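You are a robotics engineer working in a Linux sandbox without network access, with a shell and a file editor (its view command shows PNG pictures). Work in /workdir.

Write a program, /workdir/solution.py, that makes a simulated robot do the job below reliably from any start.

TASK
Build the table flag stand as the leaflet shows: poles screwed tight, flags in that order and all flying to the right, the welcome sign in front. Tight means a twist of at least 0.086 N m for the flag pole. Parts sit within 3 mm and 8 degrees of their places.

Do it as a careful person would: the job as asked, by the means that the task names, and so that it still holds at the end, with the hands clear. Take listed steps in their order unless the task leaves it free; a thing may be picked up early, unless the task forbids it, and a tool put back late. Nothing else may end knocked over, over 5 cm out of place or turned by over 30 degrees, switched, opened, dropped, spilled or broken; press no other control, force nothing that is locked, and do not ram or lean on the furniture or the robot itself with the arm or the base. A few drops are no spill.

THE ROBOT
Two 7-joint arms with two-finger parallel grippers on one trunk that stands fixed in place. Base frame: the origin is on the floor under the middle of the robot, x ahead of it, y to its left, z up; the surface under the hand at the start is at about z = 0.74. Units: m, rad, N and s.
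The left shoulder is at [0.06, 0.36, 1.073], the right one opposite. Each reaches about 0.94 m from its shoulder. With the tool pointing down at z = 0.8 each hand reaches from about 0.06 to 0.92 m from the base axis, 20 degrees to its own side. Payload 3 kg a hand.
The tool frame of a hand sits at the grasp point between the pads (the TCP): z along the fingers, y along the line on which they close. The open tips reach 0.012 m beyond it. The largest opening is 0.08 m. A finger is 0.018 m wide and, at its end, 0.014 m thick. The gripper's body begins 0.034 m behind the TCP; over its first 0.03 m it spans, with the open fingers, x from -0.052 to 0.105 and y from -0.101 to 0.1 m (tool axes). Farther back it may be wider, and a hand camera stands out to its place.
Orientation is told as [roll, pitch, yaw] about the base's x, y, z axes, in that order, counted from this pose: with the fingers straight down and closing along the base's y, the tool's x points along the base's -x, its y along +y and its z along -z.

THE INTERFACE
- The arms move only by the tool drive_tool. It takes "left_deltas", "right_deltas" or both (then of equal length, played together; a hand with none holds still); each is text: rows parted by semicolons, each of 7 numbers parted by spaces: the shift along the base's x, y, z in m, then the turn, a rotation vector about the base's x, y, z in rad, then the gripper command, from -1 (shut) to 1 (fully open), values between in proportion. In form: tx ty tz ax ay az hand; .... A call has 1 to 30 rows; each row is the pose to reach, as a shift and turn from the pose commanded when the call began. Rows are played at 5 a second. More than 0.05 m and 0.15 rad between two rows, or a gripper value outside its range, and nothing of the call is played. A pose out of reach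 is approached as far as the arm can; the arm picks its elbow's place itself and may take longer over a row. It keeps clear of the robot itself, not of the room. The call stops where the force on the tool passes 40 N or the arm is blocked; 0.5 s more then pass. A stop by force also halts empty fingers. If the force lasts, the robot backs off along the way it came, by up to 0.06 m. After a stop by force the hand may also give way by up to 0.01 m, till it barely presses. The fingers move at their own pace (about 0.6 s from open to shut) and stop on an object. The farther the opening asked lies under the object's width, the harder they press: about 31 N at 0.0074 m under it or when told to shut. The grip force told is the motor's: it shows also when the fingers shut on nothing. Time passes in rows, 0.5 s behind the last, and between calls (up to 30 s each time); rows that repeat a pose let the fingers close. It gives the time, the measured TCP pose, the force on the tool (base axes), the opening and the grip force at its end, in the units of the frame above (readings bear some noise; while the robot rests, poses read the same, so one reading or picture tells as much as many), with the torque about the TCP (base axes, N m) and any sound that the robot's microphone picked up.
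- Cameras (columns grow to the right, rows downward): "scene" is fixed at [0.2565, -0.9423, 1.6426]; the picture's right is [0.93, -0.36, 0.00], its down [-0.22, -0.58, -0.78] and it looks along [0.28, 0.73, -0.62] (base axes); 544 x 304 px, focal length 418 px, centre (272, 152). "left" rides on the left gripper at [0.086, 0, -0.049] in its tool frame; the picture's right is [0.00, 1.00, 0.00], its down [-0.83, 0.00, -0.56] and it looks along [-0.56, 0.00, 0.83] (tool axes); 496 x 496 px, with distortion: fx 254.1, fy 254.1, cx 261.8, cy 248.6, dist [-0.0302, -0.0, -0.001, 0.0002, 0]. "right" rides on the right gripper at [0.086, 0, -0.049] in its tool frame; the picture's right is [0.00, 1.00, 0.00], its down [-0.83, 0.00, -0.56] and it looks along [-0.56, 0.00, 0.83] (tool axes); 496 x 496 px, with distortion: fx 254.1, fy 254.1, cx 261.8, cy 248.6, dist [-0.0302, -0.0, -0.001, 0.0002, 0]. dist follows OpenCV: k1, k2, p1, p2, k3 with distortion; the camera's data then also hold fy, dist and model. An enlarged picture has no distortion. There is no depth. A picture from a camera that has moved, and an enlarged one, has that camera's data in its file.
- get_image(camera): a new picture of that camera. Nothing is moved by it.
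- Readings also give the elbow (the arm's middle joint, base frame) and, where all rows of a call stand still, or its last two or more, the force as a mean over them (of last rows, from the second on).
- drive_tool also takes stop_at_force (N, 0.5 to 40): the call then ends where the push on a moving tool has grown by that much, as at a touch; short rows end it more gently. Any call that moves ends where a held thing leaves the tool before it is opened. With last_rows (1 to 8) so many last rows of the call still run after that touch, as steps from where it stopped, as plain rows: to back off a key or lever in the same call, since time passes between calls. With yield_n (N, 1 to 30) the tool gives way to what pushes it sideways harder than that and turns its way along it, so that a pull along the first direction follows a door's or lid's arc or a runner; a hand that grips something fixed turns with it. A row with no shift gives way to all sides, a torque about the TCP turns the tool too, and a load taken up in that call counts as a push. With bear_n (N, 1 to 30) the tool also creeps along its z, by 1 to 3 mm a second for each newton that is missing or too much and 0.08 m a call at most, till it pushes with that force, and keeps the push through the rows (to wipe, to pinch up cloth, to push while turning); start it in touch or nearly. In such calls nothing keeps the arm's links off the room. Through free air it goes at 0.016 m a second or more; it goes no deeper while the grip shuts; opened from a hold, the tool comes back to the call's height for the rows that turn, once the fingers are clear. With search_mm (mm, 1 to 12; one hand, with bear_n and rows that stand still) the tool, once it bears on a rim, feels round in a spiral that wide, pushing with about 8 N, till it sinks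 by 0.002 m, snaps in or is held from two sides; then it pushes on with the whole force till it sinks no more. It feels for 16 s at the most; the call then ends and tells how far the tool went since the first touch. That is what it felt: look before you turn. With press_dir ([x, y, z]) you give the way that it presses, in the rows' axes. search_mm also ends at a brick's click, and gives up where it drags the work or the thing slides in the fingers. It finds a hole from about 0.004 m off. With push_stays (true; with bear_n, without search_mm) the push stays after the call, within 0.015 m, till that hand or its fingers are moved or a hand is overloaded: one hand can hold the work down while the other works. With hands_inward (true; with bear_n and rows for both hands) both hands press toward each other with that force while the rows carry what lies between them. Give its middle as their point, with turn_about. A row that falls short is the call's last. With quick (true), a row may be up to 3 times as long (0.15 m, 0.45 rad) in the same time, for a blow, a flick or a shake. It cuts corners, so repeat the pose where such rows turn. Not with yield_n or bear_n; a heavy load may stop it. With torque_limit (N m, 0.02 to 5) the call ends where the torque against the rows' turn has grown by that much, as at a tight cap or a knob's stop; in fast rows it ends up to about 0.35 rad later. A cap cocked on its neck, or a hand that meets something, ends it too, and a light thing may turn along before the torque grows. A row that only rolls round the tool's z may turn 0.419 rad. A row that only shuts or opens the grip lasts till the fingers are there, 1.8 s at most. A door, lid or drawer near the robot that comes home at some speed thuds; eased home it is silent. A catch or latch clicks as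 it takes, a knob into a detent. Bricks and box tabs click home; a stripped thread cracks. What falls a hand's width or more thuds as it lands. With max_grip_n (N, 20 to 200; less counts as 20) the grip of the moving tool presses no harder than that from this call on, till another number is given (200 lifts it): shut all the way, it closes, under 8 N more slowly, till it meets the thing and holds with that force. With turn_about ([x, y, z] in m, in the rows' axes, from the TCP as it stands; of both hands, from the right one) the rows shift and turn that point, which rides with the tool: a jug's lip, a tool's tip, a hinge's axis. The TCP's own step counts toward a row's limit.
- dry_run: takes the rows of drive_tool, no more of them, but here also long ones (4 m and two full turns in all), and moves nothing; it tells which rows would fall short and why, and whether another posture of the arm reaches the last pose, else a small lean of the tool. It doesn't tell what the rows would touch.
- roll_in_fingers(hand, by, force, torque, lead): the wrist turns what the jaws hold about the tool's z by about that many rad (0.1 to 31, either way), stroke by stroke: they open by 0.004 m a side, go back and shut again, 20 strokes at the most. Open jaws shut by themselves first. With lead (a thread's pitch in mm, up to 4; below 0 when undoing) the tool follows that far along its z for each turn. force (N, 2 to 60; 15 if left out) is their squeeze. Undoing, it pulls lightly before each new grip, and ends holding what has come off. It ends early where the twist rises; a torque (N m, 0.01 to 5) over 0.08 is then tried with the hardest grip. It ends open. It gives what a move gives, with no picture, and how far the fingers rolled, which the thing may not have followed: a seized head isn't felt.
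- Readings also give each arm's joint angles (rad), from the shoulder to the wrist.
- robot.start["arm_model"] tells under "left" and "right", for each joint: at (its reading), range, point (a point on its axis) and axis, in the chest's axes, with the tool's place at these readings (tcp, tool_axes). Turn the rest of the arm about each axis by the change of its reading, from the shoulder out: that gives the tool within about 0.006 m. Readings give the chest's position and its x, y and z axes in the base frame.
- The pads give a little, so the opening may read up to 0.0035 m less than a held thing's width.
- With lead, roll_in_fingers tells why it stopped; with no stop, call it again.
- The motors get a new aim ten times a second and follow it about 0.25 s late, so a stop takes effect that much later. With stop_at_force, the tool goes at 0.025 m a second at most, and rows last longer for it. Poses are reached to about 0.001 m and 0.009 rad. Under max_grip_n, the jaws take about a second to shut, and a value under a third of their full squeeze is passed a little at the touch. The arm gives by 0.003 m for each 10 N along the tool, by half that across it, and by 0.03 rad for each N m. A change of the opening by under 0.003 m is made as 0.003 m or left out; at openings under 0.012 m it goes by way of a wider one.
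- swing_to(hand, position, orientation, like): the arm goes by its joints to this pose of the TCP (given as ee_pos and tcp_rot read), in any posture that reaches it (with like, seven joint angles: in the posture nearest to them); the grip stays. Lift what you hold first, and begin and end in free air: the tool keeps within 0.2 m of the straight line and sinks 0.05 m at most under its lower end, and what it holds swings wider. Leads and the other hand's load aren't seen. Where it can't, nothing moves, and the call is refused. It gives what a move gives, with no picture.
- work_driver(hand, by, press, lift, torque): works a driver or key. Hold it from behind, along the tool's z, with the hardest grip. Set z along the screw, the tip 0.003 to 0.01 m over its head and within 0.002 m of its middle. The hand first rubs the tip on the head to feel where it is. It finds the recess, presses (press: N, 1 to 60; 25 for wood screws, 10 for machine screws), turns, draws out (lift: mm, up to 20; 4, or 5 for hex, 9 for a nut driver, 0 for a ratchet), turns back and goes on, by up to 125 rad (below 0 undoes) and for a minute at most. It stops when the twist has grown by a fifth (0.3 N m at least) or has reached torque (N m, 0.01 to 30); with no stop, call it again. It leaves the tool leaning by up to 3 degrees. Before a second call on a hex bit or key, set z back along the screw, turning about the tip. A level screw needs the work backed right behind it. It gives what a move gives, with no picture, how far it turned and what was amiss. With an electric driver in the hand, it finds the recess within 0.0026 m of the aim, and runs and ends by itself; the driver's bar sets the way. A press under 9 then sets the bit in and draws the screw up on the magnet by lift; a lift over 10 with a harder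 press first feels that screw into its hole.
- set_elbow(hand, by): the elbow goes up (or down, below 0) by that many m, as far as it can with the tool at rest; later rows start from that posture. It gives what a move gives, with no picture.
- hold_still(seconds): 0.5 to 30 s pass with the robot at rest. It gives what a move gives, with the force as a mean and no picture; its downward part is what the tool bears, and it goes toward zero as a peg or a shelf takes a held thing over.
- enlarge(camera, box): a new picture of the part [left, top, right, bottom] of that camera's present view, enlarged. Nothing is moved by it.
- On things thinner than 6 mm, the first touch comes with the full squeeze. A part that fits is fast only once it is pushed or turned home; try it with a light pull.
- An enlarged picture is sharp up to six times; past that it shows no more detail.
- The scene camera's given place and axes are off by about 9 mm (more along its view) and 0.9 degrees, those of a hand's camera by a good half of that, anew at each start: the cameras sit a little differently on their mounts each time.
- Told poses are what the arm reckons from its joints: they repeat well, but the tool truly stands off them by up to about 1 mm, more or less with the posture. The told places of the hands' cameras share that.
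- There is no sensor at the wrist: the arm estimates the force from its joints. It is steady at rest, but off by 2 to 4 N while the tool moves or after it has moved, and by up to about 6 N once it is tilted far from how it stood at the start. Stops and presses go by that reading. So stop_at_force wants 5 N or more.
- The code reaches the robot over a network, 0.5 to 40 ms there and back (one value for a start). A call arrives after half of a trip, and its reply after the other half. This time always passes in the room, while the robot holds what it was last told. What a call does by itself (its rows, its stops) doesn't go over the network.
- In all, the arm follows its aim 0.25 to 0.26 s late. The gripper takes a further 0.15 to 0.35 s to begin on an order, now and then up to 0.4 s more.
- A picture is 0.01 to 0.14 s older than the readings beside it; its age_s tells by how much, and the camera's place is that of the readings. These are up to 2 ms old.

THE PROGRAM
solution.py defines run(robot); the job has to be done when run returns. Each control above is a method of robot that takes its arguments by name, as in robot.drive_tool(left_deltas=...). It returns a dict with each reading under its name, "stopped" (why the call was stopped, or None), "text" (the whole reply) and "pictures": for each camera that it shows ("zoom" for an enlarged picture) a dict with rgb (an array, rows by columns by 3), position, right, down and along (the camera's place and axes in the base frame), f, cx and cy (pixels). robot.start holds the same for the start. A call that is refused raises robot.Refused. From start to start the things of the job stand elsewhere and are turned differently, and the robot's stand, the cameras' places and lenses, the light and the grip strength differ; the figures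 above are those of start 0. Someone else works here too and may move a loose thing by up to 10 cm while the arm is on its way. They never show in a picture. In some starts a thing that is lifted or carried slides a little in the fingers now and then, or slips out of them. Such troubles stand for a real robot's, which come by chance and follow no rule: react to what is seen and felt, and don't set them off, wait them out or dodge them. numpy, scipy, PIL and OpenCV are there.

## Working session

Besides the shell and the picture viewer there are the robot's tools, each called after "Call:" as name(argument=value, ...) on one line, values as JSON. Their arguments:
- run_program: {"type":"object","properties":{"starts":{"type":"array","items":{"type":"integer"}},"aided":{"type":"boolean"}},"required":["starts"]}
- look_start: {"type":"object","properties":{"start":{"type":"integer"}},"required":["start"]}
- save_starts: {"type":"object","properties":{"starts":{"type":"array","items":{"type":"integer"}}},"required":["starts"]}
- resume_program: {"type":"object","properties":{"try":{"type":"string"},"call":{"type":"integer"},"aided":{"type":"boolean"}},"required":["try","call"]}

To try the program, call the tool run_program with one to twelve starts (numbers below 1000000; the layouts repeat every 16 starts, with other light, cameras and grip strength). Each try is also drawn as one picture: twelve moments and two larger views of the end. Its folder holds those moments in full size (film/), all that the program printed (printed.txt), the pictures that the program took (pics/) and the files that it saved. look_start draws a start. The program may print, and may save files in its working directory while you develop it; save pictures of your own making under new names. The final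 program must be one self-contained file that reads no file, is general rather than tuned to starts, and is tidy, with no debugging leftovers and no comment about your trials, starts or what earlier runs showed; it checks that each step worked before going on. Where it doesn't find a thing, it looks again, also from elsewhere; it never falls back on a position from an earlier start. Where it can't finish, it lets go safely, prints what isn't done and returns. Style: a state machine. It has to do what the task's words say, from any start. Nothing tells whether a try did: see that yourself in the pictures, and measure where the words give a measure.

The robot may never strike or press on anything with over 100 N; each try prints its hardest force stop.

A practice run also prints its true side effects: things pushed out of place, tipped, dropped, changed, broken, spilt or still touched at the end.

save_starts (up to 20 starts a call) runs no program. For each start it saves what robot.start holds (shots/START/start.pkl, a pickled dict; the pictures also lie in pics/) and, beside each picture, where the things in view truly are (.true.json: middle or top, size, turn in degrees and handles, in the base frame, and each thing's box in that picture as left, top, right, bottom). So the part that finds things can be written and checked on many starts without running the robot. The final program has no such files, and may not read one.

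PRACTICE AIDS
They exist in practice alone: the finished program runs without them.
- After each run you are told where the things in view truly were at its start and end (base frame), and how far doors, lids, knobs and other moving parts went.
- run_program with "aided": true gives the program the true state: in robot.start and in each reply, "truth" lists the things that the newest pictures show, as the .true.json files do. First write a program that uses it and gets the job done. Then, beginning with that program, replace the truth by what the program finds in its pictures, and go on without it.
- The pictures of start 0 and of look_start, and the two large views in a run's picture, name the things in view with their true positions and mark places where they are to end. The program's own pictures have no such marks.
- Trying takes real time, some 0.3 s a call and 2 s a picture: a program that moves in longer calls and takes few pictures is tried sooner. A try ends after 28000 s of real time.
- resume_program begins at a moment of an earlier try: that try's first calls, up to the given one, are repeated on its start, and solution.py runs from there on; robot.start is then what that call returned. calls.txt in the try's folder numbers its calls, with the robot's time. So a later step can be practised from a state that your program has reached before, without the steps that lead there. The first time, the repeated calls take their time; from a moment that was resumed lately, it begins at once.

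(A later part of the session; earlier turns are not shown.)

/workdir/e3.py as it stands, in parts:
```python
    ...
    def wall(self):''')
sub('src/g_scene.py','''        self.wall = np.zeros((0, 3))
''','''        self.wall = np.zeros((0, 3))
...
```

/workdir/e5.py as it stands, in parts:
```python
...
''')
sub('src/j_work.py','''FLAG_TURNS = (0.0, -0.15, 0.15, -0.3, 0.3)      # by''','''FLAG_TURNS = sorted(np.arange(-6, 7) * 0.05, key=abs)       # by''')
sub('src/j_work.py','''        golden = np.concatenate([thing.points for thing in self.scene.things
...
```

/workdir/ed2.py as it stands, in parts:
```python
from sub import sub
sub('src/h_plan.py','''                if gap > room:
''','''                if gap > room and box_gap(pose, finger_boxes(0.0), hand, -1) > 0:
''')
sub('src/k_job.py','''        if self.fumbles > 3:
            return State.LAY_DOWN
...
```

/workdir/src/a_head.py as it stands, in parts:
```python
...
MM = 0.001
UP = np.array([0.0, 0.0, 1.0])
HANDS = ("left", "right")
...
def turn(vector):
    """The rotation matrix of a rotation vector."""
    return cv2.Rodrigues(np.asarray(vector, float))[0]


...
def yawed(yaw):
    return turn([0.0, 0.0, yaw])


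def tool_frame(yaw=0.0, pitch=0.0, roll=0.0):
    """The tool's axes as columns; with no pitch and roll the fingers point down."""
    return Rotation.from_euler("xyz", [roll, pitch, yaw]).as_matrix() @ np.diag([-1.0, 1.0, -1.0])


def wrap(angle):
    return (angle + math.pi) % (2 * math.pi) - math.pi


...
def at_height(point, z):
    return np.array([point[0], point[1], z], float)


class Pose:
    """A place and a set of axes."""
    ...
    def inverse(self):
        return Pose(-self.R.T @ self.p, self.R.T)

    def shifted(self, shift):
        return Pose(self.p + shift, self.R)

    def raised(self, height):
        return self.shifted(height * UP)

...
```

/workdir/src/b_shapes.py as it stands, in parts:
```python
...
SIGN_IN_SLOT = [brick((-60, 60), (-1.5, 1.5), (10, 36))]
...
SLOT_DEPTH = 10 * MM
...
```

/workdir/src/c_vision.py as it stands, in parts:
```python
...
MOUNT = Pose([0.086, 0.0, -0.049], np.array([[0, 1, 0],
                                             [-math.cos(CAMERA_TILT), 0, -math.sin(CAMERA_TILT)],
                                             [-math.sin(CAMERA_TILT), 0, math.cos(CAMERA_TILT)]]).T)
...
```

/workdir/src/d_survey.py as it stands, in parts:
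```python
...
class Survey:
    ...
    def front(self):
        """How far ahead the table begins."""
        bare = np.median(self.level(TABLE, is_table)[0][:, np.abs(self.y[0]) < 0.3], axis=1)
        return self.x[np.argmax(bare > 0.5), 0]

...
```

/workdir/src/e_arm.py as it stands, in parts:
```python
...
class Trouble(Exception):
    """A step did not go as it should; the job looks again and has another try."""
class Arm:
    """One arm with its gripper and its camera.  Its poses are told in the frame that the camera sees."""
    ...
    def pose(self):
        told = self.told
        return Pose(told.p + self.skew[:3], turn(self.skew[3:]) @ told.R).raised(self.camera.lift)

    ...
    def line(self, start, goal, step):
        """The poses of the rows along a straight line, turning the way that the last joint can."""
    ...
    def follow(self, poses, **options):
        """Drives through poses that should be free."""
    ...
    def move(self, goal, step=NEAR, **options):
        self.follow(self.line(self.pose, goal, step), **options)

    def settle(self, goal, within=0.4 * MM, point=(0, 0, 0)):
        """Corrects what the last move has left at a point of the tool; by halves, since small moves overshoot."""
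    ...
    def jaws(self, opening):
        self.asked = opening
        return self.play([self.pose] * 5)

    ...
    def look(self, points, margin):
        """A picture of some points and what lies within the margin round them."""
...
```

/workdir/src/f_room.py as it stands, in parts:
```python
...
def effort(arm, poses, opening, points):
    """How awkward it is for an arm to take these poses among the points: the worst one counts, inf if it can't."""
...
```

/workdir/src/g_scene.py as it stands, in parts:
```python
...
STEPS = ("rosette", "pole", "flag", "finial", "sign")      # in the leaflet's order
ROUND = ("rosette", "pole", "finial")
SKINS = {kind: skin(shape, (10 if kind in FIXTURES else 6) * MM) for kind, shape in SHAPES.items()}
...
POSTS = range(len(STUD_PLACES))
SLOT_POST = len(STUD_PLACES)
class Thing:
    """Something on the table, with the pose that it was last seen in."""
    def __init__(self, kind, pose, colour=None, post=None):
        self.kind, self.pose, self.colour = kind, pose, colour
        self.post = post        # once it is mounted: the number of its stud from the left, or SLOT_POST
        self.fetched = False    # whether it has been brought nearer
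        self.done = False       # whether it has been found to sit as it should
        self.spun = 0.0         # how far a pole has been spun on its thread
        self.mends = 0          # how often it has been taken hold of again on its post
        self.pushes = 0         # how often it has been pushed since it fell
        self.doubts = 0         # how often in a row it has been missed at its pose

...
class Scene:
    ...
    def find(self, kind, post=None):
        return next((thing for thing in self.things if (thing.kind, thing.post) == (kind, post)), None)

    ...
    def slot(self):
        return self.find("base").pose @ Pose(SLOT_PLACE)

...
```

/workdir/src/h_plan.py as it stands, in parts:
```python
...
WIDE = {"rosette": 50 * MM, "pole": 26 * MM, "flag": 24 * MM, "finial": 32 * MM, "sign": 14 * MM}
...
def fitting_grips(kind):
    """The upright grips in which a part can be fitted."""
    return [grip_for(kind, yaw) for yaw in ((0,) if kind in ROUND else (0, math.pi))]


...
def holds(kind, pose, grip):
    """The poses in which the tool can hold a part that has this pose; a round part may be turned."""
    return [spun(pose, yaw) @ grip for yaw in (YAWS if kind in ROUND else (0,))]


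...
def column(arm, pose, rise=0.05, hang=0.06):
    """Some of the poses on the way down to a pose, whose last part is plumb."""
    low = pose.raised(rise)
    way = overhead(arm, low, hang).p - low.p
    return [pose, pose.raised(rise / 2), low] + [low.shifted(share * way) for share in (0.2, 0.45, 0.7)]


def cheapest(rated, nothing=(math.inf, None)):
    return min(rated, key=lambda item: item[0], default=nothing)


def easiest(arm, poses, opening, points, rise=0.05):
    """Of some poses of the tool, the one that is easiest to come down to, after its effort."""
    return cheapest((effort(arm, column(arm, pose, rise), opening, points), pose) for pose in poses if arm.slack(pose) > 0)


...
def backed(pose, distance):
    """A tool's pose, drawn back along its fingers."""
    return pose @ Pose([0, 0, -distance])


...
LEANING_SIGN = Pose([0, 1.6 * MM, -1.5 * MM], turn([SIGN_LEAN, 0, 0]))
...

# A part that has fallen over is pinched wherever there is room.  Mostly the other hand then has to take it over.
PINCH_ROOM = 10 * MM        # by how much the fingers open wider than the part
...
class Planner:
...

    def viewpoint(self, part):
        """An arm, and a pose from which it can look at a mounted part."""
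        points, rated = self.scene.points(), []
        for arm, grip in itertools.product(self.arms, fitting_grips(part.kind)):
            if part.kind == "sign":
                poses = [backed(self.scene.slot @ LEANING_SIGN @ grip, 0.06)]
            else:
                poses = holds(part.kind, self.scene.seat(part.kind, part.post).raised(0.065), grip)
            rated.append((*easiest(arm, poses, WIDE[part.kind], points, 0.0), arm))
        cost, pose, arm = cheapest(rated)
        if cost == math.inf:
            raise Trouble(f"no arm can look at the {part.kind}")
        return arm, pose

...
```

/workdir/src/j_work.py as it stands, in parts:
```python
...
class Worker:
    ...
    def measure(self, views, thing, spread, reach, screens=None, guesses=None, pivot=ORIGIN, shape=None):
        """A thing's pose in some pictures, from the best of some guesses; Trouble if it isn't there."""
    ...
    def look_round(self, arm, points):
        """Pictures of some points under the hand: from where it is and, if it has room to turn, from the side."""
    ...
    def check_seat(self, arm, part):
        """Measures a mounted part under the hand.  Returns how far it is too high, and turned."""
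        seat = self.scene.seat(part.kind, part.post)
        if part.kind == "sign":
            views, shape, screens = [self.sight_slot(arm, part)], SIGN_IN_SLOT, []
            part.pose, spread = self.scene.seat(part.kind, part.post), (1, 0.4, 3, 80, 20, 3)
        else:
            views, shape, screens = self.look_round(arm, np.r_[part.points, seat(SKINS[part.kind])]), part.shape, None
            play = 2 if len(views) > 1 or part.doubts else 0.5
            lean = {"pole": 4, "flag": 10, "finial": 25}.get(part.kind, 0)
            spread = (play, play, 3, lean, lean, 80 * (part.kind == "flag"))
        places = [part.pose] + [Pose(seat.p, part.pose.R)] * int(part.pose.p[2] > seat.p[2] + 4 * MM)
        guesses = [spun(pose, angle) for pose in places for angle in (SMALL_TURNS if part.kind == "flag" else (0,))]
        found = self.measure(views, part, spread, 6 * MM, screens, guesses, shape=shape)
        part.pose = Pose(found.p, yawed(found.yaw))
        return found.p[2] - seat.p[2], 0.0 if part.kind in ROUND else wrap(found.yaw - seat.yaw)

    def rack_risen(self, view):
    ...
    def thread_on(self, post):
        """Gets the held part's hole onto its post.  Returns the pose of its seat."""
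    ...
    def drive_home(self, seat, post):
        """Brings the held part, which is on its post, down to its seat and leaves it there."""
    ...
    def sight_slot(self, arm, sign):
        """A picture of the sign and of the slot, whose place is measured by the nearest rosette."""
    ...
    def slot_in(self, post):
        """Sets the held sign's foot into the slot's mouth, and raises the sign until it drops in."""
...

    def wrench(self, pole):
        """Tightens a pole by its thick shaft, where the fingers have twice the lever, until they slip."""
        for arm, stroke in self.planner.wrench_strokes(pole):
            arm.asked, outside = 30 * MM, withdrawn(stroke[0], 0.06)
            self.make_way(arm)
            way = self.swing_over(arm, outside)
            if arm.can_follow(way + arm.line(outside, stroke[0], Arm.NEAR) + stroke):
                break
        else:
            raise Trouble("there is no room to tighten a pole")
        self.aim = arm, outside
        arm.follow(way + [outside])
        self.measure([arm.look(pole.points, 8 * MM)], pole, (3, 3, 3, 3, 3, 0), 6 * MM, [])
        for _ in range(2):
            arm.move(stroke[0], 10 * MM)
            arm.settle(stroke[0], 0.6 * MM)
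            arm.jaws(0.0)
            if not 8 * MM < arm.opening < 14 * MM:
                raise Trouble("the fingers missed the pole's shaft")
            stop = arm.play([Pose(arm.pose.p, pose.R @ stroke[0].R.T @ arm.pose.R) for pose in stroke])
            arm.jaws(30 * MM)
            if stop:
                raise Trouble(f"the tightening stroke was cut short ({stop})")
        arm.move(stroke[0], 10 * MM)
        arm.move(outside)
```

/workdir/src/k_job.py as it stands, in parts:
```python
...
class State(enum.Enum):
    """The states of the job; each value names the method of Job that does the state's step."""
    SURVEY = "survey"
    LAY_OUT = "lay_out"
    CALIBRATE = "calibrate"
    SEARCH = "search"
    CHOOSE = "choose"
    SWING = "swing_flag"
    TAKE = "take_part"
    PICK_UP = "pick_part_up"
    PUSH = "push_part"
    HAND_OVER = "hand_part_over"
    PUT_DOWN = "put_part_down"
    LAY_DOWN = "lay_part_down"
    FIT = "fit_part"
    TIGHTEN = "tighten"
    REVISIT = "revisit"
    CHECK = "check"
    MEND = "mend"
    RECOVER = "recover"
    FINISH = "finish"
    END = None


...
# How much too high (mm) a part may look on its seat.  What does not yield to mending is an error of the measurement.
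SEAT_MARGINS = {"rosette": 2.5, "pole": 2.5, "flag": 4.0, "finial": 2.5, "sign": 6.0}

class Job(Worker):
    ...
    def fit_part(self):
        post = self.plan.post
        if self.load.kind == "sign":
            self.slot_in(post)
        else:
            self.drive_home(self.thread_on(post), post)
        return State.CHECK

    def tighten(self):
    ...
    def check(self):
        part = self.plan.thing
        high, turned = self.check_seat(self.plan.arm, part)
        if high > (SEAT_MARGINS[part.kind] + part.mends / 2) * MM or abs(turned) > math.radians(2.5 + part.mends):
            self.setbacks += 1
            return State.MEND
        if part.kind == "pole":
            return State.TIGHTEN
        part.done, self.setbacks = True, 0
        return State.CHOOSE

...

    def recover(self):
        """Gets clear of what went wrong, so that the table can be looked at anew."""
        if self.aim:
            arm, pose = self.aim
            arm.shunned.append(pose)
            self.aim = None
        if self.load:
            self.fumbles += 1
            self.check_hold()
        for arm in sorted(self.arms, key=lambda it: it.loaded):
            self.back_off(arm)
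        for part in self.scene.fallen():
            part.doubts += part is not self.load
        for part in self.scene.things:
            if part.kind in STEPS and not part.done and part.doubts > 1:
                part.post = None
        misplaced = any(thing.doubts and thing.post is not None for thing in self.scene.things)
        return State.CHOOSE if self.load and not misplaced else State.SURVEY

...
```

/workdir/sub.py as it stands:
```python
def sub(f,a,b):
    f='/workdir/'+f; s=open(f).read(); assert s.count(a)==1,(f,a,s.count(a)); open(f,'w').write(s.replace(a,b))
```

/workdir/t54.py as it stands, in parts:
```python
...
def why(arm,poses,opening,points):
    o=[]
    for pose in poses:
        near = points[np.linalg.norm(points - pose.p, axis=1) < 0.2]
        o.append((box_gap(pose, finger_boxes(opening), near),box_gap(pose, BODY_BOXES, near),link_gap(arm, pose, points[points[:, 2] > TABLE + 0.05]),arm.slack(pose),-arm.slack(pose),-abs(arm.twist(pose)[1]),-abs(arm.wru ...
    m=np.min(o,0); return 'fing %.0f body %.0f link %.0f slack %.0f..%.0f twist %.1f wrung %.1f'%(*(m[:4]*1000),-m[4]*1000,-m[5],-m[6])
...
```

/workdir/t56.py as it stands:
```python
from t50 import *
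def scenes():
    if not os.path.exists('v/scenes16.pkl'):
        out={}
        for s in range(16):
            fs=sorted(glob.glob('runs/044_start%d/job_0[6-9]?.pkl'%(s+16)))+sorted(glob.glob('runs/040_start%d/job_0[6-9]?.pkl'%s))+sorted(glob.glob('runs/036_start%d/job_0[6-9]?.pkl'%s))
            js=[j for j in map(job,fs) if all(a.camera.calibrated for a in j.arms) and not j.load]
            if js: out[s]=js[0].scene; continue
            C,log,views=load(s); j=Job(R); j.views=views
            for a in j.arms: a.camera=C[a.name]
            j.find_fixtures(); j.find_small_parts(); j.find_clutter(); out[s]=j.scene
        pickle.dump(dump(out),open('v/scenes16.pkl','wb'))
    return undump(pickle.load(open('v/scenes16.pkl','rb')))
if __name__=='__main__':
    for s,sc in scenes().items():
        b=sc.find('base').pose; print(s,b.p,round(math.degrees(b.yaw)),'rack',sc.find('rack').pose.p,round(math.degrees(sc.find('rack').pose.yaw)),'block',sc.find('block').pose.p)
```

```bash
cd /workdir && cp -r src src_bak9 && cat > ed3.py <<'EOF'
from sub import sub
sub('src/h_plan.py','''# A part that has fallen over is pinched wherever''','''def nudging(slot, lean):
    """The poses in which shut fingers, from the front, set up a sign that leans in the play of its slot.

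    Their lowest edge draws its top to the front, and their rearmost edge then pushes it back to the middle.
    """
    axes = turn([lean, 0, 0]) @ tool_frame(math.pi / 2)
    lowest, rearmost = (axes @ (MM * np.array([x, 0, 12])) for x in (9, -9))
    drawn = 6 * math.tan(lean) - 1.5
    marks = [(lowest, y, z) for y, z in ((drawn + 12, 36), (drawn + 12, 20), (drawn, 20), (drawn, 32))]
    marks += [(rearmost, y, z) for y, z in ((-10, 42), (-10, 22.5), (-1, 22.5))]
    return [slot @ Pose(MM * np.array([0, y, z]) - edge, axes) for edge, y, z in marks]


# A part that has fallen over is pinched wherever''')
sub('src/h_plan.py','''        for arm, grip in itertools.product(self.arms, fitting_grips(part.kind)):
            if part.kind == "sign":
                poses = [backed(self.scene.slot @ LEANING_SIGN @ grip, 0.06)]
            else:
                poses = holds(part.kind, self.scene.seat(part.kind, part.post).raised(0.065), grip)
            rated.append((*easiest(arm, poses, WIDE[part.kind], points, 0.0), arm))
''','''        for arm, grip in itertools.product(self.arms, fitting_grips(part.kind)):
            if part.kind == "sign":
                rated += [(cost, backed(poses[-1], 0.06), arm) for cost, poses in self.nudges(arm, part)]
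            else:
                poses = holds(part.kind, self.scene.seat(part.kind, part.post).raised(0.065), grip)
                rated.append((*easiest(arm, poses, WIDE[part.kind], points, 0.0), arm))
''')
sub('src/h_plan.py','''    def viewpoint(self, part):''','''    def nudges(self, arm, sign):
        """The ways in which an arm can set up the sign in its slot, each after its effort."""
        points = self.scene.points(sign)
        ways = [nudging(self.scene.slot, lean) for lean in np.radians([22, 27, 32, 37])]
        return [(effort(arm, poses + column(arm, backed(poses[-1], 0.06), 0.0), 0.0, points), poses) for poses in ways]

    def viewpoint(self, part):''')
sub('src/j_work.py','''        """Measures a mounted part under the hand.  Returns how far it is too high, and turned."""
        seat = self.scene.seat(part.kind, part.post)
        if part.kind == "sign":
            views, shape, screens = [self.sight_slot(arm, part)], SIGN_IN_SLOT, []
            part.pose, spread = self.scene.seat(part.kind, part.post), (1, 0.4, 3, 80, 20, 3)
        else:
            views, shape, screens = self.look_round(arm, np.r_[part.points, seat(SKINS[part.kind])]), part.shape, None
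            play = 2 if len(views) > 1 or part.doubts else 0.5
            lean = {"pole": 4, "flag": 10, "finial": 25}.get(part.kind, 0)
            spread = (play, play, 3, lean, lean, 80 * (part.kind == "flag"))
        places''','''        """Measures a mounted part under the hand.  Returns how far it is too high, and turned."""
        seat = self.scene.seat(part.kind, part.post)
        views = self.look_round(arm, np.r_[part.points, seat(SKINS[part.kind])])
        play = 2 if len(views) > 1 or part.doubts else 0.5
        lean = {"pole": 4, "flag": 10, "finial": 25}.get(part.kind, 0)
        spread = (play, play, 3, lean, lean, 80 * (part.kind == "flag"))
        places''')
sub('src/j_work.py','''self.measure(views, part, spread, 6 * MM, screens, guesses, shape=shape)
        part.pose = Pose(found.p, yawed(found.yaw))
        return found.p[2] - seat.p[2], 0.0 if part.kind in ROUND else wrap(found.yaw - seat.yaw)
''','''self.measure(views, part, spread, 6 * MM, guesses=guesses)
        part.pose = Pose(found.p, yawed(found.yaw))
        return found.p[2] - seat.p[2], 0.0 if part.kind in ROUND else wrap(found.yaw - seat.yaw)

    def check_sign(self, arm, sign):
        """Measures the sign in its slot from the front.  Returns how far it is too high, and leans."""
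        seat, pivot = self.scene.seat("sign", sign.post), Pose(SLOT_DEPTH / 2 * UP)
        guesses = [seat @ pivot @ Pose(np.zeros(3), turn([lean, 0, 0])) @ pivot.inverse() for lean in (0, 0.17, -0.17)]
        view = arm.look(seat(SKINS["sign"]), 8 * MM)
        found = self.measure([view], sign, (2, 2, 3, 100, 20, 10), 6 * MM, [], guesses, pivot, SIGN_IN_SLOT)
        sign.pose = Pose((found @ pivot).p, seat.R) @ pivot.inverse()
        return sign.pose.p[2] - seat.p[2], math.asin(found.R[:, 2] @ seat.R[:, 1])
''')
sub('src/j_work.py','''    def wrench(self, pole):''','''    def straighten(self, arm, sign):
        """Sets the sign upright, in the place where it has just been measured."""
        cost, poses = cheapest(self.planner.nudges(arm, sign))
        if cost == math.inf:
            raise Trouble("there is no room to set the sign upright")
        shift = at_height(sign.pose.p - self.scene.slot.p, 0)
        poses = [pose.shifted(shift) for pose in poses]
        arm.jaws(0.0)
        arm.move(poses[-3], 8 * MM)
        arm.settle(poses[-3])
        arm.follow([row for start, end in itertools.pairwise([arm.pose] + poses)
                    for row in arm.line(start, end, 2 * MM) + [end] * 2], stop_at_force=14)
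        arm.move(backed(poses[-1], 0.06), 8 * MM)

    def wrench(self, pole):''')
sub('src/k_job.py','''            self.slot_in(post)
        else:
            self.drive_home(self.thread_on(post), post)
        return State.CHECK
''','''            self.slot_in(post)
            return State.REVISIT
        self.drive_home(self.thread_on(post), post)
        return State.CHECK
''')
sub('src/k_job.py','''        high, turned = self.check_seat(self.plan.arm, part)
        if high > (SEAT_MARGINS[part.kind] + part.mends / 2) * MM or abs(turned) > math.radians(2.5 + part.mends):
            self.setbacks += 1
            return State.MEND
''','''        if part.kind == "sign":
            (high, turned), most, remedy = self.check_sign(self.plan.arm, part), 5.5 + part.mends / 2, State.STRAIGHTEN
        else:
            (high, turned), most, remedy = self.check_seat(self.plan.arm, part), 2.5 + part.mends, State.MEND
        if high > (SEAT_MARGINS[part.kind] + part.mends / 2) * MM or abs(turned) > math.radians(most):
            self.setbacks += 1
            return remedy
''')
sub('src/k_job.py','''    def recover(self):''','''    def straighten_sign(self):
        self.plan.thing.mends += 1
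        self.straighten(self.plan.arm, self.plan.thing)
        return State.CHECK

    def recover(self):''')
sub('src/k_job.py','''    MEND = "mend"
''','''    MEND = "mend"
    STRAIGHTEN = "straighten_sign"
''')
sub('src/k_job.py','"finial": 2.5, "sign": 6.0}','"finial": 2.5, "sign": 3.0}')
sub('src/g_scene.py','how often it has been taken hold of again on its post','how often it has been set right on its post')
EOF
python ed3.py; grep -n "^def fit" -A50 src/c_vision.py | cut -d- -f2- | cut -c1-170
cat > t81.py <<'EOF'
from t56 import *
from t54 import why
arms=[Arm(R,h) for h in HANDS]
for s,sc in scenes().items():
    sign=sc.find('sign'); sc.things=[t for t in sc.things if t.kind not in STEPS]+[sign]+[Thing(k,sc.seat(k,p),None,p) for k in STEPS[:4] for p in POSTS]
    sign.post=SLOT_POST; sign.pose=sc.seat('sign',SLOT_POST); P=Planner(sc,arms)
    print(s,sc.slot.p,round(math.degrees(sc.slot.yaw)),[['%.1f'%c for c,_ in P.nudges(a,sign)] for a in arms])
    if s==0:
        for c,p in P.nudges(arms[0],sign): print(why(arms[0],p,0.0,sc.points(sign)), sc.slot.inverse()((backed(p[-1],0.06)@MOUNT).p))
EOF
python t81.py
```

```text
162:def fit(views, shape, guess, feature, spread, reach, behind=(), pivot=ORIGIN):
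    """Lays a shape's outline onto pictures.

    spread tells how far (mm, mrad) the pose may differ from the guess, along and about the axes of the pivot,
    a pose in the shape's frame; reach is how far off the guess may look; behind lists pieces that hide the shape.
    Returns the pose and the share of the outline that has an edge under it.
    """
    spread = np.maximum(np.array(spread, float), 1e-3)
    maps = [feature(*view.tints()).astype(np.float32) for view in views]
    eyes = [view.eye for view in views]
    masks = [cv2.dilate(view.cover(view.hand_pieces() + list(behind)), np.ones((7, 7), np.uint8)) for view in views]
    anchor = guess @ pivot

    def posed(x):
        return anchor.nudged(x[:6] * spread * MM) @ pivot.inverse()

    def misfit(x, matches):
        pose = posed(x)
        gaps = [weight * (((view.project(pose(own), eye) - spots) * normals).sum(1) + x[6])
                for view, eye, own, normals, spots, weight in matches]
        return np.concatenate(gaps)

    x = np.zeros(7)
    for window in (None, 7, 4, 3, 3):
        pose, matches, hits = posed(x), [], []
        for view, eye, picture, mask in zip(views, eyes, maps, masks):
            points, normals = outline(view, [pose(piece) for piece in shape], mask)
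            if len(points) < 12:
                continue
            pixels, scale = view.project(points), view.scale(points.mean(0))
            if window is None:
                depth = min(reach, MM * np.linalg.norm(spread[:3] * (view.eye.R[:, 2] @ anchor.R)))
                spots = best_overlay(picture, pixels, normals, reach * scale, depth * scale / view.f)
                weight = np.ones(len(pixels))
            else:
                grain = max(1.0, 0.18 * MM * scale)
                offset, strength = nearest_edges(picture, pixels, normals, round(window * grain))
                spots = pixels + normals * offset[:, None]
                miss = (offset - x[6]) / grain
                weight = ramp(strength, 0.02, 0.10) / np.sqrt(1 + (miss / (0.35 * window)) ** 2)
                hits.extend((strength > 0.04) & (np.abs(miss) < 1.6))
            matches.append((view, eye, pose.inverse()(points), normals, spots, weight * min(1.0, 6 / math.sqrt(len(points)))))
        if len(matches) < len(views) / 2:
            return guess, 0.0
        x = least_squares(lambda y: np.r_[misfit(y, matches), y], x, max_nfev=8).x
    return posed(x), float(np.mean(hits))


def edge_on_sign(view, pose):
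    """Finds how far the held sign has slid from a pose.  Its hand's camera sees it as a thin line, so three corners have to tell.

0 [0.56 0.05 0.77] -87 [['inf', '3.0', 'inf', 'inf'], ['inf', '3.0', '2.3', 'inf']]
fing 17 body 0 link 25 slack 246..279 twist 1.4 wrung 2.1 [-0.   -0.13  0.1 ]
fing 15 body 3 link 36 slack 255..287 twist 1.4 wrung 2.3 [-0.   -0.14  0.09]
fing 14 body 8 link 40 slack 262..294 twist 1.4 wrung 2.6 [-0.   -0.15  0.07]
fing 12 body 13 link 48 slack 267..299 twist 1.4 wrung 2.9 [-0.   -0.15  0.06]
1 [0.59 0.15 0.77] -90 [['inf', '2.9', '2.2', 'inf'], ['inf', '3.0', '2.3', '1.9']]
2 [0.53 0.05 0.77] -90 [['inf', '3.0', 'inf', 'inf'], ['inf', '3.0', '2.3', 'inf']]
3 [0.53 0.05 0.77] -90 [['inf', '3.0', 'inf', 'inf'], ['inf', '3.0', '2.3', 'inf']]
4 [0.47 0.06 0.77] -94 [['inf', '3.0', 'inf', 'inf'], ['inf', 'inf', 'inf', 'inf']]
5 [0.5  0.21 0.77] -100 [['inf', 'inf', 'inf', 'inf'], ['inf', '3.0', 'inf', 'inf']]
6 [0.58 0.2  0.77] -90 [['inf', '2.9', '2.2', 'inf'], ['inf', '3.0', '2.3', '1.9']]
7 [0.59 0.21 0.77] -89 [['inf', '2.9', '2.2', 'inf'], ['inf', '3.0', '2.2', '1.9']]
8 [0.53 0.1  0.77] -90 [['inf', '3.0', 'inf', 'inf'], ['inf', '3.0', '2.3', 'inf']]
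9 [0.62 0.1  0.77] -85 [['inf', '3.0', '2.2', 'inf'], ['inf', '3.0', '2.2', '1.8']]
10 [ 0.45 -0.12  0.77] 101 [['inf', 'inf', '2.2', '1.8'], ['inf', 'inf', '2.6', '2.0']]
11 [0.53 0.06 0.77] -89 [['inf', '3.0', 'inf', 'inf'], ['inf', '3.0', '2.3', 'inf']]
12 [0.52 0.18 0.77] 67 [['inf', '3.0', '2.3', '1.9'], ['inf', '2.9', '2.2', '1.8']]
13 [0.59 0.26 0.77] -93 [['inf', '2.9', '2.2', '1.9'], ['inf', '3.1', '2.3', '1.9']]
14 [0.5  0.06 0.77] -21 [['inf', 'inf', 'inf', 'inf'], ['inf', '2.8', '2.1', '1.7']]
15 [ 0.53 -0.05  0.77] -90 [['inf', '3.0', '2.3', 'inf'], ['inf', '3.0', 'inf', 'inf']]
```

```bash
cd /workdir && ls && wc -l src/*.py && cat ed3.py | head -250
```

```text
build.py
cal.pkl
dev.py
e1.py
e2.py
e3.py
e4.py
e5.py
ed.py
ed1.py
ed2.py
ed3.py
lg.sh
lib0.py
mk.py
mont.py
o_c.py
o_log.py
o_meas.py
o_r.py
o_s.py
o_s2.py
o_x.py
o_y.py
o_z.py
pics
runs
shots
sol_054.py
solution.py
src
src_bak1
src_bak2
src_bak3
src_bak4
src_bak5
src_bak6
src_bak7
src_bak8
src_bak9
start0
sub.py
t1.py
t10.py
t11.py
t12.py
t13.py
t14.py
t15.py
t16.py
t17.py
t18.py
t19.py
t2.py
t20.py
t21.py
t22.py
t23.py
t24.py
t25.py
t26.py
t27.py
t28.py
t29.py
t3.py
t30.py
t31.py
t32.py
t33.py
t34.py
t35.py
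t36.py
t37.py
t38.py
t39.py
t4.py
t40.py
t5.py
t50.py
t51.py
t52.py
t53.py
t54.py
t55.py
t56.py
t57.py
t58.py
t59.py
t6.py
t60.py
t61.py
t62.py
t63.py
t64.py
t65.py
t66.py
t67.py
t68.py
t69.py
t7.py
t70.py
t71.py
t72.py
t73.py
t74.py
t75.py
t76.py
t77.py
t78.py
t79.py
t8.py
t80.py
t81.py
t9.py
tr.py
v
vis0.py
   102 src/a_head.py
    59 src/b_shapes.py
   259 src/c_vision.py
   228 src/d_survey.py
   222 src/e_arm.py
    79 src/f_room.py
   168 src/g_scene.py
   182 src/g_search.py
   526 src/h_plan.py
   590 src/j_work.py
   368 src/k_job.py
  2783 total
from sub import sub
sub('src/h_plan.py','''# A part that has fallen over is pinched wherever''','''def nudging(slot, lean):
    """The poses in which shut fingers, from the front, set up a sign that leans in the play of its slot.

    Their lowest edge draws its top to the front, and their rearmost edge then pushes it back to the middle.
    """
    axes = turn([lean, 0, 0]) @ tool_frame(math.pi / 2)
    lowest, rearmost = (axes @ (MM * np.array([x, 0, 12])) for x in (9, -9))
    drawn = 6 * math.tan(lean) - 1.5
    marks = [(lowest, y, z) for y, z in ((drawn + 12, 36), (drawn + 12, 20), (drawn, 20), (drawn, 32))]
    marks += [(rearmost, y, z) for y, z in ((-10, 42), (-10, 22.5), (-1, 22.5))]
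    return [slot @ Pose(MM * np.array([0, y, z]) - edge, axes) for edge, y, z in marks]


# A part that has fallen over is pinched wherever''')
sub('src/h_plan.py','''        for arm, grip in itertools.product(self.arms, fitting_grips(part.kind)):
            if part.kind == "sign":
                poses = [backed(self.scene.slot @ LEANING_SIGN @ grip, 0.06)]
            else:
                poses = holds(part.kind, self.scene.seat(part.kind, part.post).raised(0.065), grip)
            rated.append((*easiest(arm, poses, WIDE[part.kind], points, 0.0), arm))
''','''        for arm, grip in itertools.product(self.arms, fitting_grips(part.kind)):
            if part.kind == "sign":
                rated += [(cost, backed(poses[-1], 0.06), arm) for cost, poses in self.nudges(arm, part)]
            else:
                poses = holds(part.kind, self.scene.seat(part.kind, part.post).raised(0.065), grip)
                rated.append((*easiest(arm, poses, WIDE[part.kind], points, 0.0), arm))
''')
sub('src/h_plan.py','''    def viewpoint(self, part):''','''    def nudges(self, arm, sign):
        """The ways in which an arm can set up the sign in its slot, each after its effort."""
        points = self.scene.points(sign)
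        ways = [nudging(self.scene.slot, lean) for lean in np.radians([22, 27, 32, 37])]
        return [(effort(arm, poses + column(arm, backed(poses[-1], 0.06), 0.0), 0.0, points), poses) for poses in ways]

    def viewpoint(self, part):''')
sub('src/j_work.py','''        """Measures a mounted part under the hand.  Returns how far it is too high, and turned."""
        seat = self.scene.seat(part.kind, part.post)
        if part.kind == "sign":
            views, shape, screens = [self.sight_slot(arm, part)], SIGN_IN_SLOT, []
            part.pose, spread = self.scene.seat(part.kind, part.post), (1, 0.4, 3, 80, 20, 3)
        else:
            views, shape, screens = self.look_round(arm, np.r_[part.points, seat(SKINS[part.kind])]), part.shape, None
            play = 2 if len(views) > 1 or part.doubts else 0.5
            lean = {"pole": 4, "flag": 10, "finial": 25}.get(part.kind, 0)
            spread = (play, play, 3, lean, lean, 80 * (part.kind == "flag"))
        places''','''        """Measures a mounted part under the hand.  Returns how far it is too high, and turned."""
        seat = self.scene.seat(part.kind, part.post)
        views = self.look_round(arm, np.r_[part.points, seat(SKINS[part.kind])])
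        play = 2 if len(views) > 1 or part.doubts else 0.5
        lean = {"pole": 4, "flag": 10, "finial": 25}.get(part.kind, 0)
        spread = (play, play, 3, lean, lean, 80 * (part.kind == "flag"))
        places''')
sub('src/j_work.py','''self.measure(views, part, spread, 6 * MM, screens, guesses, shape=shape)
        part.pose = Pose(found.p, yawed(found.yaw))
        return found.p[2] - seat.p[2], 0.0 if part.kind in ROUND else wrap(found.yaw - seat.yaw)
''','''self.measure(views, part, spread, 6 * MM, guesses=guesses)
        part.pose = Pose(found.p, yawed(found.yaw))
        return found.p[2] - seat.p[2], 0.0 if part.kind in ROUND else wrap(found.yaw - seat.yaw)

    def check_sign(self, arm, sign):
        """Measures the sign in its slot from the front.  Returns how far it is too high, and leans."""
        seat, pivot = self.scene.seat("sign", sign.post), Pose(SLOT_DEPTH / 2 * UP)
        guesses = [seat @ pivot @ Pose(np.zeros(3), turn([lean, 0, 0])) @ pivot.inverse() for lean in (0, 0.17, -0.17)]
        view = arm.look(seat(SKINS["sign"]), 8 * MM)
        found = self.measure([view], sign, (2, 2, 3, 100, 20, 10), 6 * MM, [], guesses, pivot, SIGN_IN_SLOT)
        sign.pose = Pose((found @ pivot).p, seat.R) @ pivot.inverse()
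        return sign.pose.p[2] - seat.p[2], math.asin(found.R[:, 2] @ seat.R[:, 1])
''')
sub('src/j_work.py','''    def wrench(self, pole):''','''    def straighten(self, arm, sign):
        """Sets the sign upright, in the place where it has just been measured."""
        cost, poses = cheapest(self.planner.nudges(arm, sign))
        if cost == math.inf:
            raise Trouble("there is no room to set the sign upright")
        shift = at_height(sign.pose.p - self.scene.slot.p, 0)
        poses = [pose.shifted(shift) for pose in poses]
        arm.jaws(0.0)
        arm.move(poses[-3], 8 * MM)
        arm.settle(poses[-3])
        arm.follow([row for start, end in itertools.pairwise([arm.pose] + poses)
                    for row in arm.line(start, end, 2 * MM) + [end] * 2], stop_at_force=14)
        arm.move(backed(poses[-1], 0.06), 8 * MM)

    def wrench(self, pole):''')
sub('src/k_job.py','''            self.slot_in(post)
        else:
            self.drive_home(self.thread_on(post), post)
        return State.CHECK
''','''            self.slot_in(post)
            return State.REVISIT
        self.drive_home(self.thread_on(post), post)
        return State.CHECK
''')
sub('src/k_job.py','''        high, turned = self.check_seat(self.plan.arm, part)
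        if high > (SEAT_MARGINS[part.kind] + part.mends / 2) * MM or abs(turned) > math.radians(2.5 + part.mends):
            self.setbacks += 1
            return State.MEND
''','''        if part.kind == "sign":
            (high, turned), most, remedy = self.check_sign(self.plan.arm, part), 5.5 + part.mends / 2, State.STRAIGHTEN
        else:
            (high, turned), most, remedy = self.check_seat(self.plan.arm, part), 2.5 + part.mends, State.MEND
        if high > (SEAT_MARGINS[part.kind] + part.mends / 2) * MM or abs(turned) > math.radians(most):
            self.setbacks += 1
            return remedy
''')
sub('src/k_job.py','''    def recover(self):''','''    def straighten_sign(self):
        self.plan.thing.mends += 1
        self.straighten(self.plan.arm, self.plan.thing)
        return State.CHECK

    def recover(self):''')
sub('src/k_job.py','''    MEND = "mend"
''','''    MEND = "mend"
    STRAIGHTEN = "straighten_sign"
''')
sub('src/k_job.py','"finial": 2.5, "sign": 6.0}','"finial": 2.5, "sign": 3.0}')
sub('src/g_scene.py','how often it has been taken hold of again on its post','how often it has been set right on its post')
```

```bash
cd /workdir && cat o_log.py o_r.py o_s.py o_s2.py t81.py build.py
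```

```text
import pickle,time,os,traceback
np.set_printoptions(precision=2,suppress=True,linewidth=220)
class Logged:
    def __init__(s,robot,n=0): s._r=robot; s.n=n; s.start=robot.start; s.Refused=robot.Refused; s.last=robot.start
    def __getattr__(s,k):
        f=getattr(s._r,k)
        def g(**kw):
            s.n+=1; o=f(**kw)
            if k not in('enlarge','get_image','dry_run'):
                s.last=o
                h=kw.get('hand') or ('left' if 'left_deltas' in kw else 'right'); ex={a:b for a,b in kw.items() if 'deltas' not in a and a not in('hand','position','orientation','like')}
                rows=kw.get(h+'_deltas','').split(';')
                if VERB or ex or o['stopped']:
                    print('  #%d %s %s n%d %s p%s F%s T%s op%.1f g%.0f %s'%(s.n,k[:5],h[0],len(rows),ex or '',np.round(np.array(o[h+'_ee_pos'])*1000,1).tolist(),o[h+'_contact_force'],o[h+'_wrist_torque'],o[h+'_opening']*1000,o[h+'_grasp_force'],(o['stopped'] or '')[:60]),
                          {a:b for a,b in o.items() if not a.startswith(('left','right','chest','stopped')) and a not in('text','stopped','clock','pictures','truth')} or '')
            return o
        return g
VERB=False; LOG=[None]; FITS=[]
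_fit=fit
def fit(views,shape,guess,feature,spread,reach,behind=(),pivot=ORIGIN):
    p,q=_fit(views,shape,guess,feature,spread,reach,behind,pivot)
    if spread[0]!=30 and shape is not SIGN_EDGE:
        d=guess.inverse()@p; n=LOG[0].n; v=views[-1]; name='fit_%03d_%d'%(n,len(FITS)); FITS.append(name)
        print('  %s q%.2f d%s r%s'%(name,q,d.p*1000,np.round(turn_of(d.R)*1000)))
        im=v.rgb[...,::-1].copy(); m=cv2.dilate(v.cover(v.hand_pieces()+list(behind)),np.ones((7,7),np.uint8))
        P,_=outline(v,[p(x) for x in shape],m,5.0)
        for x in v.project(P): cv2.circle(im,tuple(np.round(x).astype(int)),1,(255,0,255),-1)
        im=im[::-1,::-1].copy(); cv2.putText(im,'%s %.2f'%(name[4:],q),(5,22),0,0.7,(255,255,255),2); cv2.imwrite(name+'.jpg',im)
        pickle.dump(dump((views,shape,guess,spread,reach,list(behind),pivot,getattr(feature,'__name__',''),[c.cell_contents for c in feature.__closure__ or ()])),open(name+'.pkl','wb'))
    return p,q
def dump(o,memo=None):
    memo={} if memo is None else memo
    if type(o) in(list,tuple): return type(o)(dump(x,memo) for x in o)
    if isinstance(o,dict): return {k:dump(v,memo) for k,v in o.items() if k not in('pictures','truth') }
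    if isinstance(o,Logged): return {'@':'robot'}
    if isinstance(o,State): return {'@':'State','v':o.name}
    if isinstance(o,Plan): return {'@':'Plan','v':[dump(x,memo) for x in o]}
    if type(o).__name__ in globals() and type(o) is globals()[type(o).__name__] and hasattr(o,'__dict__') and not isinstance(o,Rotation):
        if id(o) not in memo:
            memo[id(o)]=d={'@':type(o).__name__}; d.update({k:dump(v,memo) for k,v in o.__dict__.items() if k!='views'})
        return memo[id(o)]
    return o
def undump(o,robot=None,memo=None):
    memo={} if memo is None else memo
    if isinstance(o,(list,tuple)): return type(o)(undump(x,robot,memo) for x in o)
    if isinstance(o,dict):
        if o.get('@')=='robot': return robot
        if o.get('@')=='State': return State[o['v']]
        if o.get('@')=='Plan': return Plan(*undump(o['v'],robot,memo))
        if '@' in o:
            if id(o) not in memo:
                c=globals()[o['@']]; memo[id(o)]=x=c.__new__(c); x.__dict__.update({k:undump(v,robot,memo) for k,v in o.items() if k!='@'})
            return memo[id(o)]
        return {k:undump(v,robot,memo) for k,v in o.items()}
    return o
def checkpoint(job,name=''):
    print('== checkpoint',job.robot.n,name); pickle.dump(dump(job),open('job_%03d.pkl'%job.robot.n,'wb'))
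def begin(robot):
    if 'RESUME' in globals():
        def far(x):
            rp=max((a['reply'] for a in pickle.loads(x[1])['arms']),key=lambda q:q['clock'])
            return sum(np.abs(np.subtract(rp[h+'_ee_pos'],robot.start[h+'_ee_pos'])).sum() for h in HANDS)+1e-4*abs(rp['clock']-robot.start['clock'])
        n,b=min(RESUME,key=far); print('resume',n)
        r=LOG[0]=Logged(robot,n); job=undump(pickle.loads(b),r); job.views=[]
        for a in job.arms: a.reply=robot.start
        for t in job.scene.things: t.__dict__={**Thing('pole',None).__dict__,**t.__dict__}
        job.scene.__dict__.setdefault('front',0.3)
        return job
    LOG[0]=Logged(robot); return Job(LOG[0])
def snap(arm,name,pts,margin):
    v=arm.look(pts,margin); cv2.imwrite('snap_%03d_%s.jpg'%(LOG[0].n,name),v.rgb[::-1,::-1,::-1]); return v
STOP=lambda job,e: False
def truth(job,tag):
    o=job.robot._r.get_image(camera='scene'); job.robot.n+=1; T=list(o.get('truth') or [])
    for t in T:
        if t.get('tilt',0)>2: print('   T',t['name'],t['centre'],t.get('yaw'),t.get('tilt'))
def beliefs(job):
    for t in job.scene.things:
        if t.kind not in('stud','peg') and (t.doubts or not t.standing): print('   B',t.kind,t.colour or '',t.post,np.round(t.points.mean(0),3).tolist(),round(math.degrees(t.pose.yaw)),'lean',round(math.degrees(t.pose.lean)),'doubts %d'%t.doubts if t.doubts else '')
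SUM=[]
_cs=Worker.check_seat
def check_seat(s,arm,part):
    h,t=_cs(s,arm,part); print('check',part.kind,part.post,round(h*1000,1),round(math.degrees(t),1)); return h,t
Worker.check_seat=check_seat
_ca=Job.calibrate_arm
def calibrate_arm(s,arm): _ca(s,arm); print('cal',arm.name,arm.camera.mend*1000,round(arm.camera.lift*1000,2))
Job.calibrate_arm=calibrate_arm
_lo=locate
def locate(views,thing,place,known):
    p=_lo(views,thing,place,known); n=LOG[0].n
    pickle.dump(dump((views,thing,place,known)),open('loc_%03d.pkl'%n,'wb')); print('  locate',n,thing.kind,place,p and (p.p,round(math.degrees(p.lean))))
    return p
def save(s): pickle.dump(dump(s),open('job_%03d.pkl'%s.robot.n,'wb'))
def step(s):
    st=s.state; p=s.plan; t0=time.process_time()
    if st not in(State.SEARCH,State.LAY_OUT,State.CHECK) and (st is State.CHOOSE or not os.path.exists('job_%03d.pkl'%s.robot.n)): save(s)
    info=()
    if p.thing and st in(State.TAKE,State.SWING,State.PICK_UP,State.PUSH):
        g=p.thing.pose.inverse()@p.grasp
        info=(p.thing.colour or p.thing.kind,p.post,p.arm.name,'%.1f'%p.cost,g.p*1000,'tilt %.0f'%math.degrees(p.grasp.lean),p.width and 'w%.0f'%(p.width*1000) or '',p.end.p-p.grasp.p if p.end else '')
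    print('== %d %s t%.0f w%.0f'%(s.robot.n,st.name,s.robot.last['clock'],time.time()-T0),*info)
    if st in(State.MEND,State.PICK_UP,State.PUSH,State.HAND_OVER,State.LAY_DOWN): SUM.append('%d %s'%(s.robot.n,st.name))
    try:
        nx=getattr(s,st.value)()
        if st is State.SURVEY: pickle.dump(dump((s.views,s.scene)),open('survey_%03d.pkl'%s.robot.n,'wb'))
        if st is State.SEARCH: beliefs(s)
    except (Trouble,s.robot.Refused) as e:
        where=[f.name for f in traceback.extract_tb(e.__traceback__)][2:]
        print('!! %d %s: %s'%(s.robot.n,st.name,e),where); SUM.append('%d!%s %s: %s'%(s.robot.n,st.name,p.thing and p.thing.kind,'slip' if 'slipped' in str(e) else str(e)[:50]))
        print('   text:',[l for l in s.robot.last['text'].split('\n') if not l.startswith(('left_','right_','chest','clock'))],[s.robot.last[h+'_joint angles'] for h in HANDS])
        s.setbacks+=1
        if st is State.LAY_OUT: pickle.dump(dump((s.views,s.scene)),open('survey_%03d.pkl'%s.robot.n,'wb'))
        if STOP(s,e): s.state=State.RECOVER; save(s); return State.END
        return State.RECOVER
    if time.process_time()-t0>15: print('   cpu %.0f'%(time.process_time()-t0))
    return nx
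Job.step=step
def main(job): job.run()
def run(robot):
    global T0; T0=time.time()
    job=begin(robot)
    try: main(job)
    except Exception: print(traceback.format_exc()); SUM.append('CRASH '+traceback.format_exc()[-300:])
    print('\n'*1+' '*2500); print('SUM',job.robot.n,sum(t.done for t in job.scene.things),'w%.0f'%(time.time()-T0),'; '.join(SUM))
TRIALS=3
def told(job,tag):
    o=job.robot._r.get_image(camera='scene'); job.robot.n+=1; T=list(o.get('truth') or [])
    b=[t for t in T if 'base' in t['name']]; s=[t for t in T if 'sign' in t['name']]; r=[t['centre'] for t in T if t['name']=='rosette' and t['centre'][2]>0.77]
    if b and s:
        b,s=b[0],s[0]; d=yawed(math.radians(b['yaw'])).T@(np.array(s['centre'])-b['centre'])*1000-SLOT_PLACE*1000
        SUM.append('%s tilt %s off %.1f %.1f z%.3f'%(tag,s['tilt'],d[0],d[1],s['centre'][2])); print(SUM[-1],b,s,r)
    else: SUM.append(tag+' unseen')
def main(job):
    sc=job.scene
    if 'RESUME' not in globals():
        while job.state is not State.CHOOSE: job.state=job.step()
        for post in (0,3):
            t=Thing('rosette',sc.seat('rosette',post),post=post); t.done=True; sc.things.append(t)
        while sc.step=='rosette' or job.state is not State.CHOOSE:
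            if job.setbacks>3: return
            job.state=job.step()
    job.inspected=True
    for k in range(TRIALS):
        sign=[t for t in sc.things if t.kind=='sign'][0]
        fakes=[Thing(kind,sc.seat(kind,post),FLAG_ORDER[post] if kind=='flag' else None,post) for kind in ('pole','flag','finial') for post in POSTS if not sc.find(kind,post)]
        for t in fakes: t.done=True
        if sign.post is None and not sign.fetched and not job.load and job.planner.direct([sign],SLOT_POST).cost>4 and fakes:
            sc.things+=fakes; far=job.planner.next_move([sign],SLOT_POST).cost==math.inf; sc.things=[t for t in sc.things if t not in fakes]
            if far: p=job.planner.fetch([sign]); job.take(p.arm,sign,p.grasp); job.put_down()
        sc.things+=fakes
        while sc.step is not None:
            if job.setbacks>3: return
            if job.state is State.FIT: arm=job.holder
            job.state=job.step()
        arm=job.plan.arm; job.park(arm); told(job,'#%d'%k)
        if k==TRIALS-1: return
        sc.things=[t for t in sc.things if not (t.kind in('pole','flag','finial') and t.post is not None)]
        sign.pose=sc.seat('sign',SLOT_POST); sign.post=None; sign.done=False
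        grip=min(fitting_grips('sign'),key=lambda g:job.planner.grasp(arm,sign,g,sc.points(sign))[0])
        job.take(arm,sign,sign.pose@grip); job.put_down(); job.state=State.CHOOSE
def main(job):
    sc=job.scene; sign=[t for t in sc.things if t.kind=='sign'][0]
    sc.things=[t for t in sc.things if not (t.kind in('pole','flag','finial') and t.post is not None)]
    job.unload(sc.seat("sign",SLOT_POST),SLOT_POST); arm=job.plan.arm; arm.asked=0.02
    grip=min(fitting_grips('sign'),key=lambda g:job.planner.grasp(arm,sign,g,sc.points(sign))[0])
    g=(sign.pose@grip).raised(6*MM); arm.asked=0.02
    job.travel(arm,g.raised(0.05)); back=sc.slot.R[:,1]
    for side in (1,-1,1,-1):
        arm.move(g); arm.feel(side*0.018*back,force=6); print('went',(arm.pose.p-g.p)@back*1000)
        arm.move(g,3*MM); arm.move(g.raised(0.05)); job.park(arm); told(job,'side %d'%side); job.travel(arm,g.raised(0.05))
    job.park(arm)
from t56 import *
from t54 import why
arms=[Arm(R,h) for h in HANDS]
for s,sc in scenes().items():
    sign=sc.find('sign'); sc.things=[t for t in sc.things if t.kind not in STEPS]+[sign]+[Thing(k,sc.seat(k,p),None,p) for k in STEPS[:4] for p in POSTS]
    sign.post=SLOT_POST; sign.pose=sc.seat('sign',SLOT_POST); P=Planner(sc,arms)
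    print(s,sc.slot.p,round(math.degrees(sc.slot.yaw)),[['%.1f'%c for c,_ in P.nudges(a,sign)] for a in arms])
    if s==0:
        for c,p in P.nudges(arms[0],sign): print(why(arms[0],p,0.0,sc.points(sign)), sc.slot.inverse()((backed(p[-1],0.06)@MOUNT).p))
import glob,sys
# build.py [overlay files...] [runs/X/job_N.pkl ...]
s=''.join(open(f).read() for f in sorted(glob.glob('/workdir/src/*.py')))
R=[(int(f[:-4].split('_')[-1]),open(f,'rb').read()) for f in sys.argv[1:] if f.endswith('.pkl')]
for f in sys.argv[1:]:
    if not f.endswith('.pkl'): s+='\n\n'+open(f).read()
if R: s+='\nRESUME=%r\n'%R
open('/workdir/solution.py','w').write(s)
compile(s,'solution.py','exec'); print(len(s.splitlines()),'lines')
```

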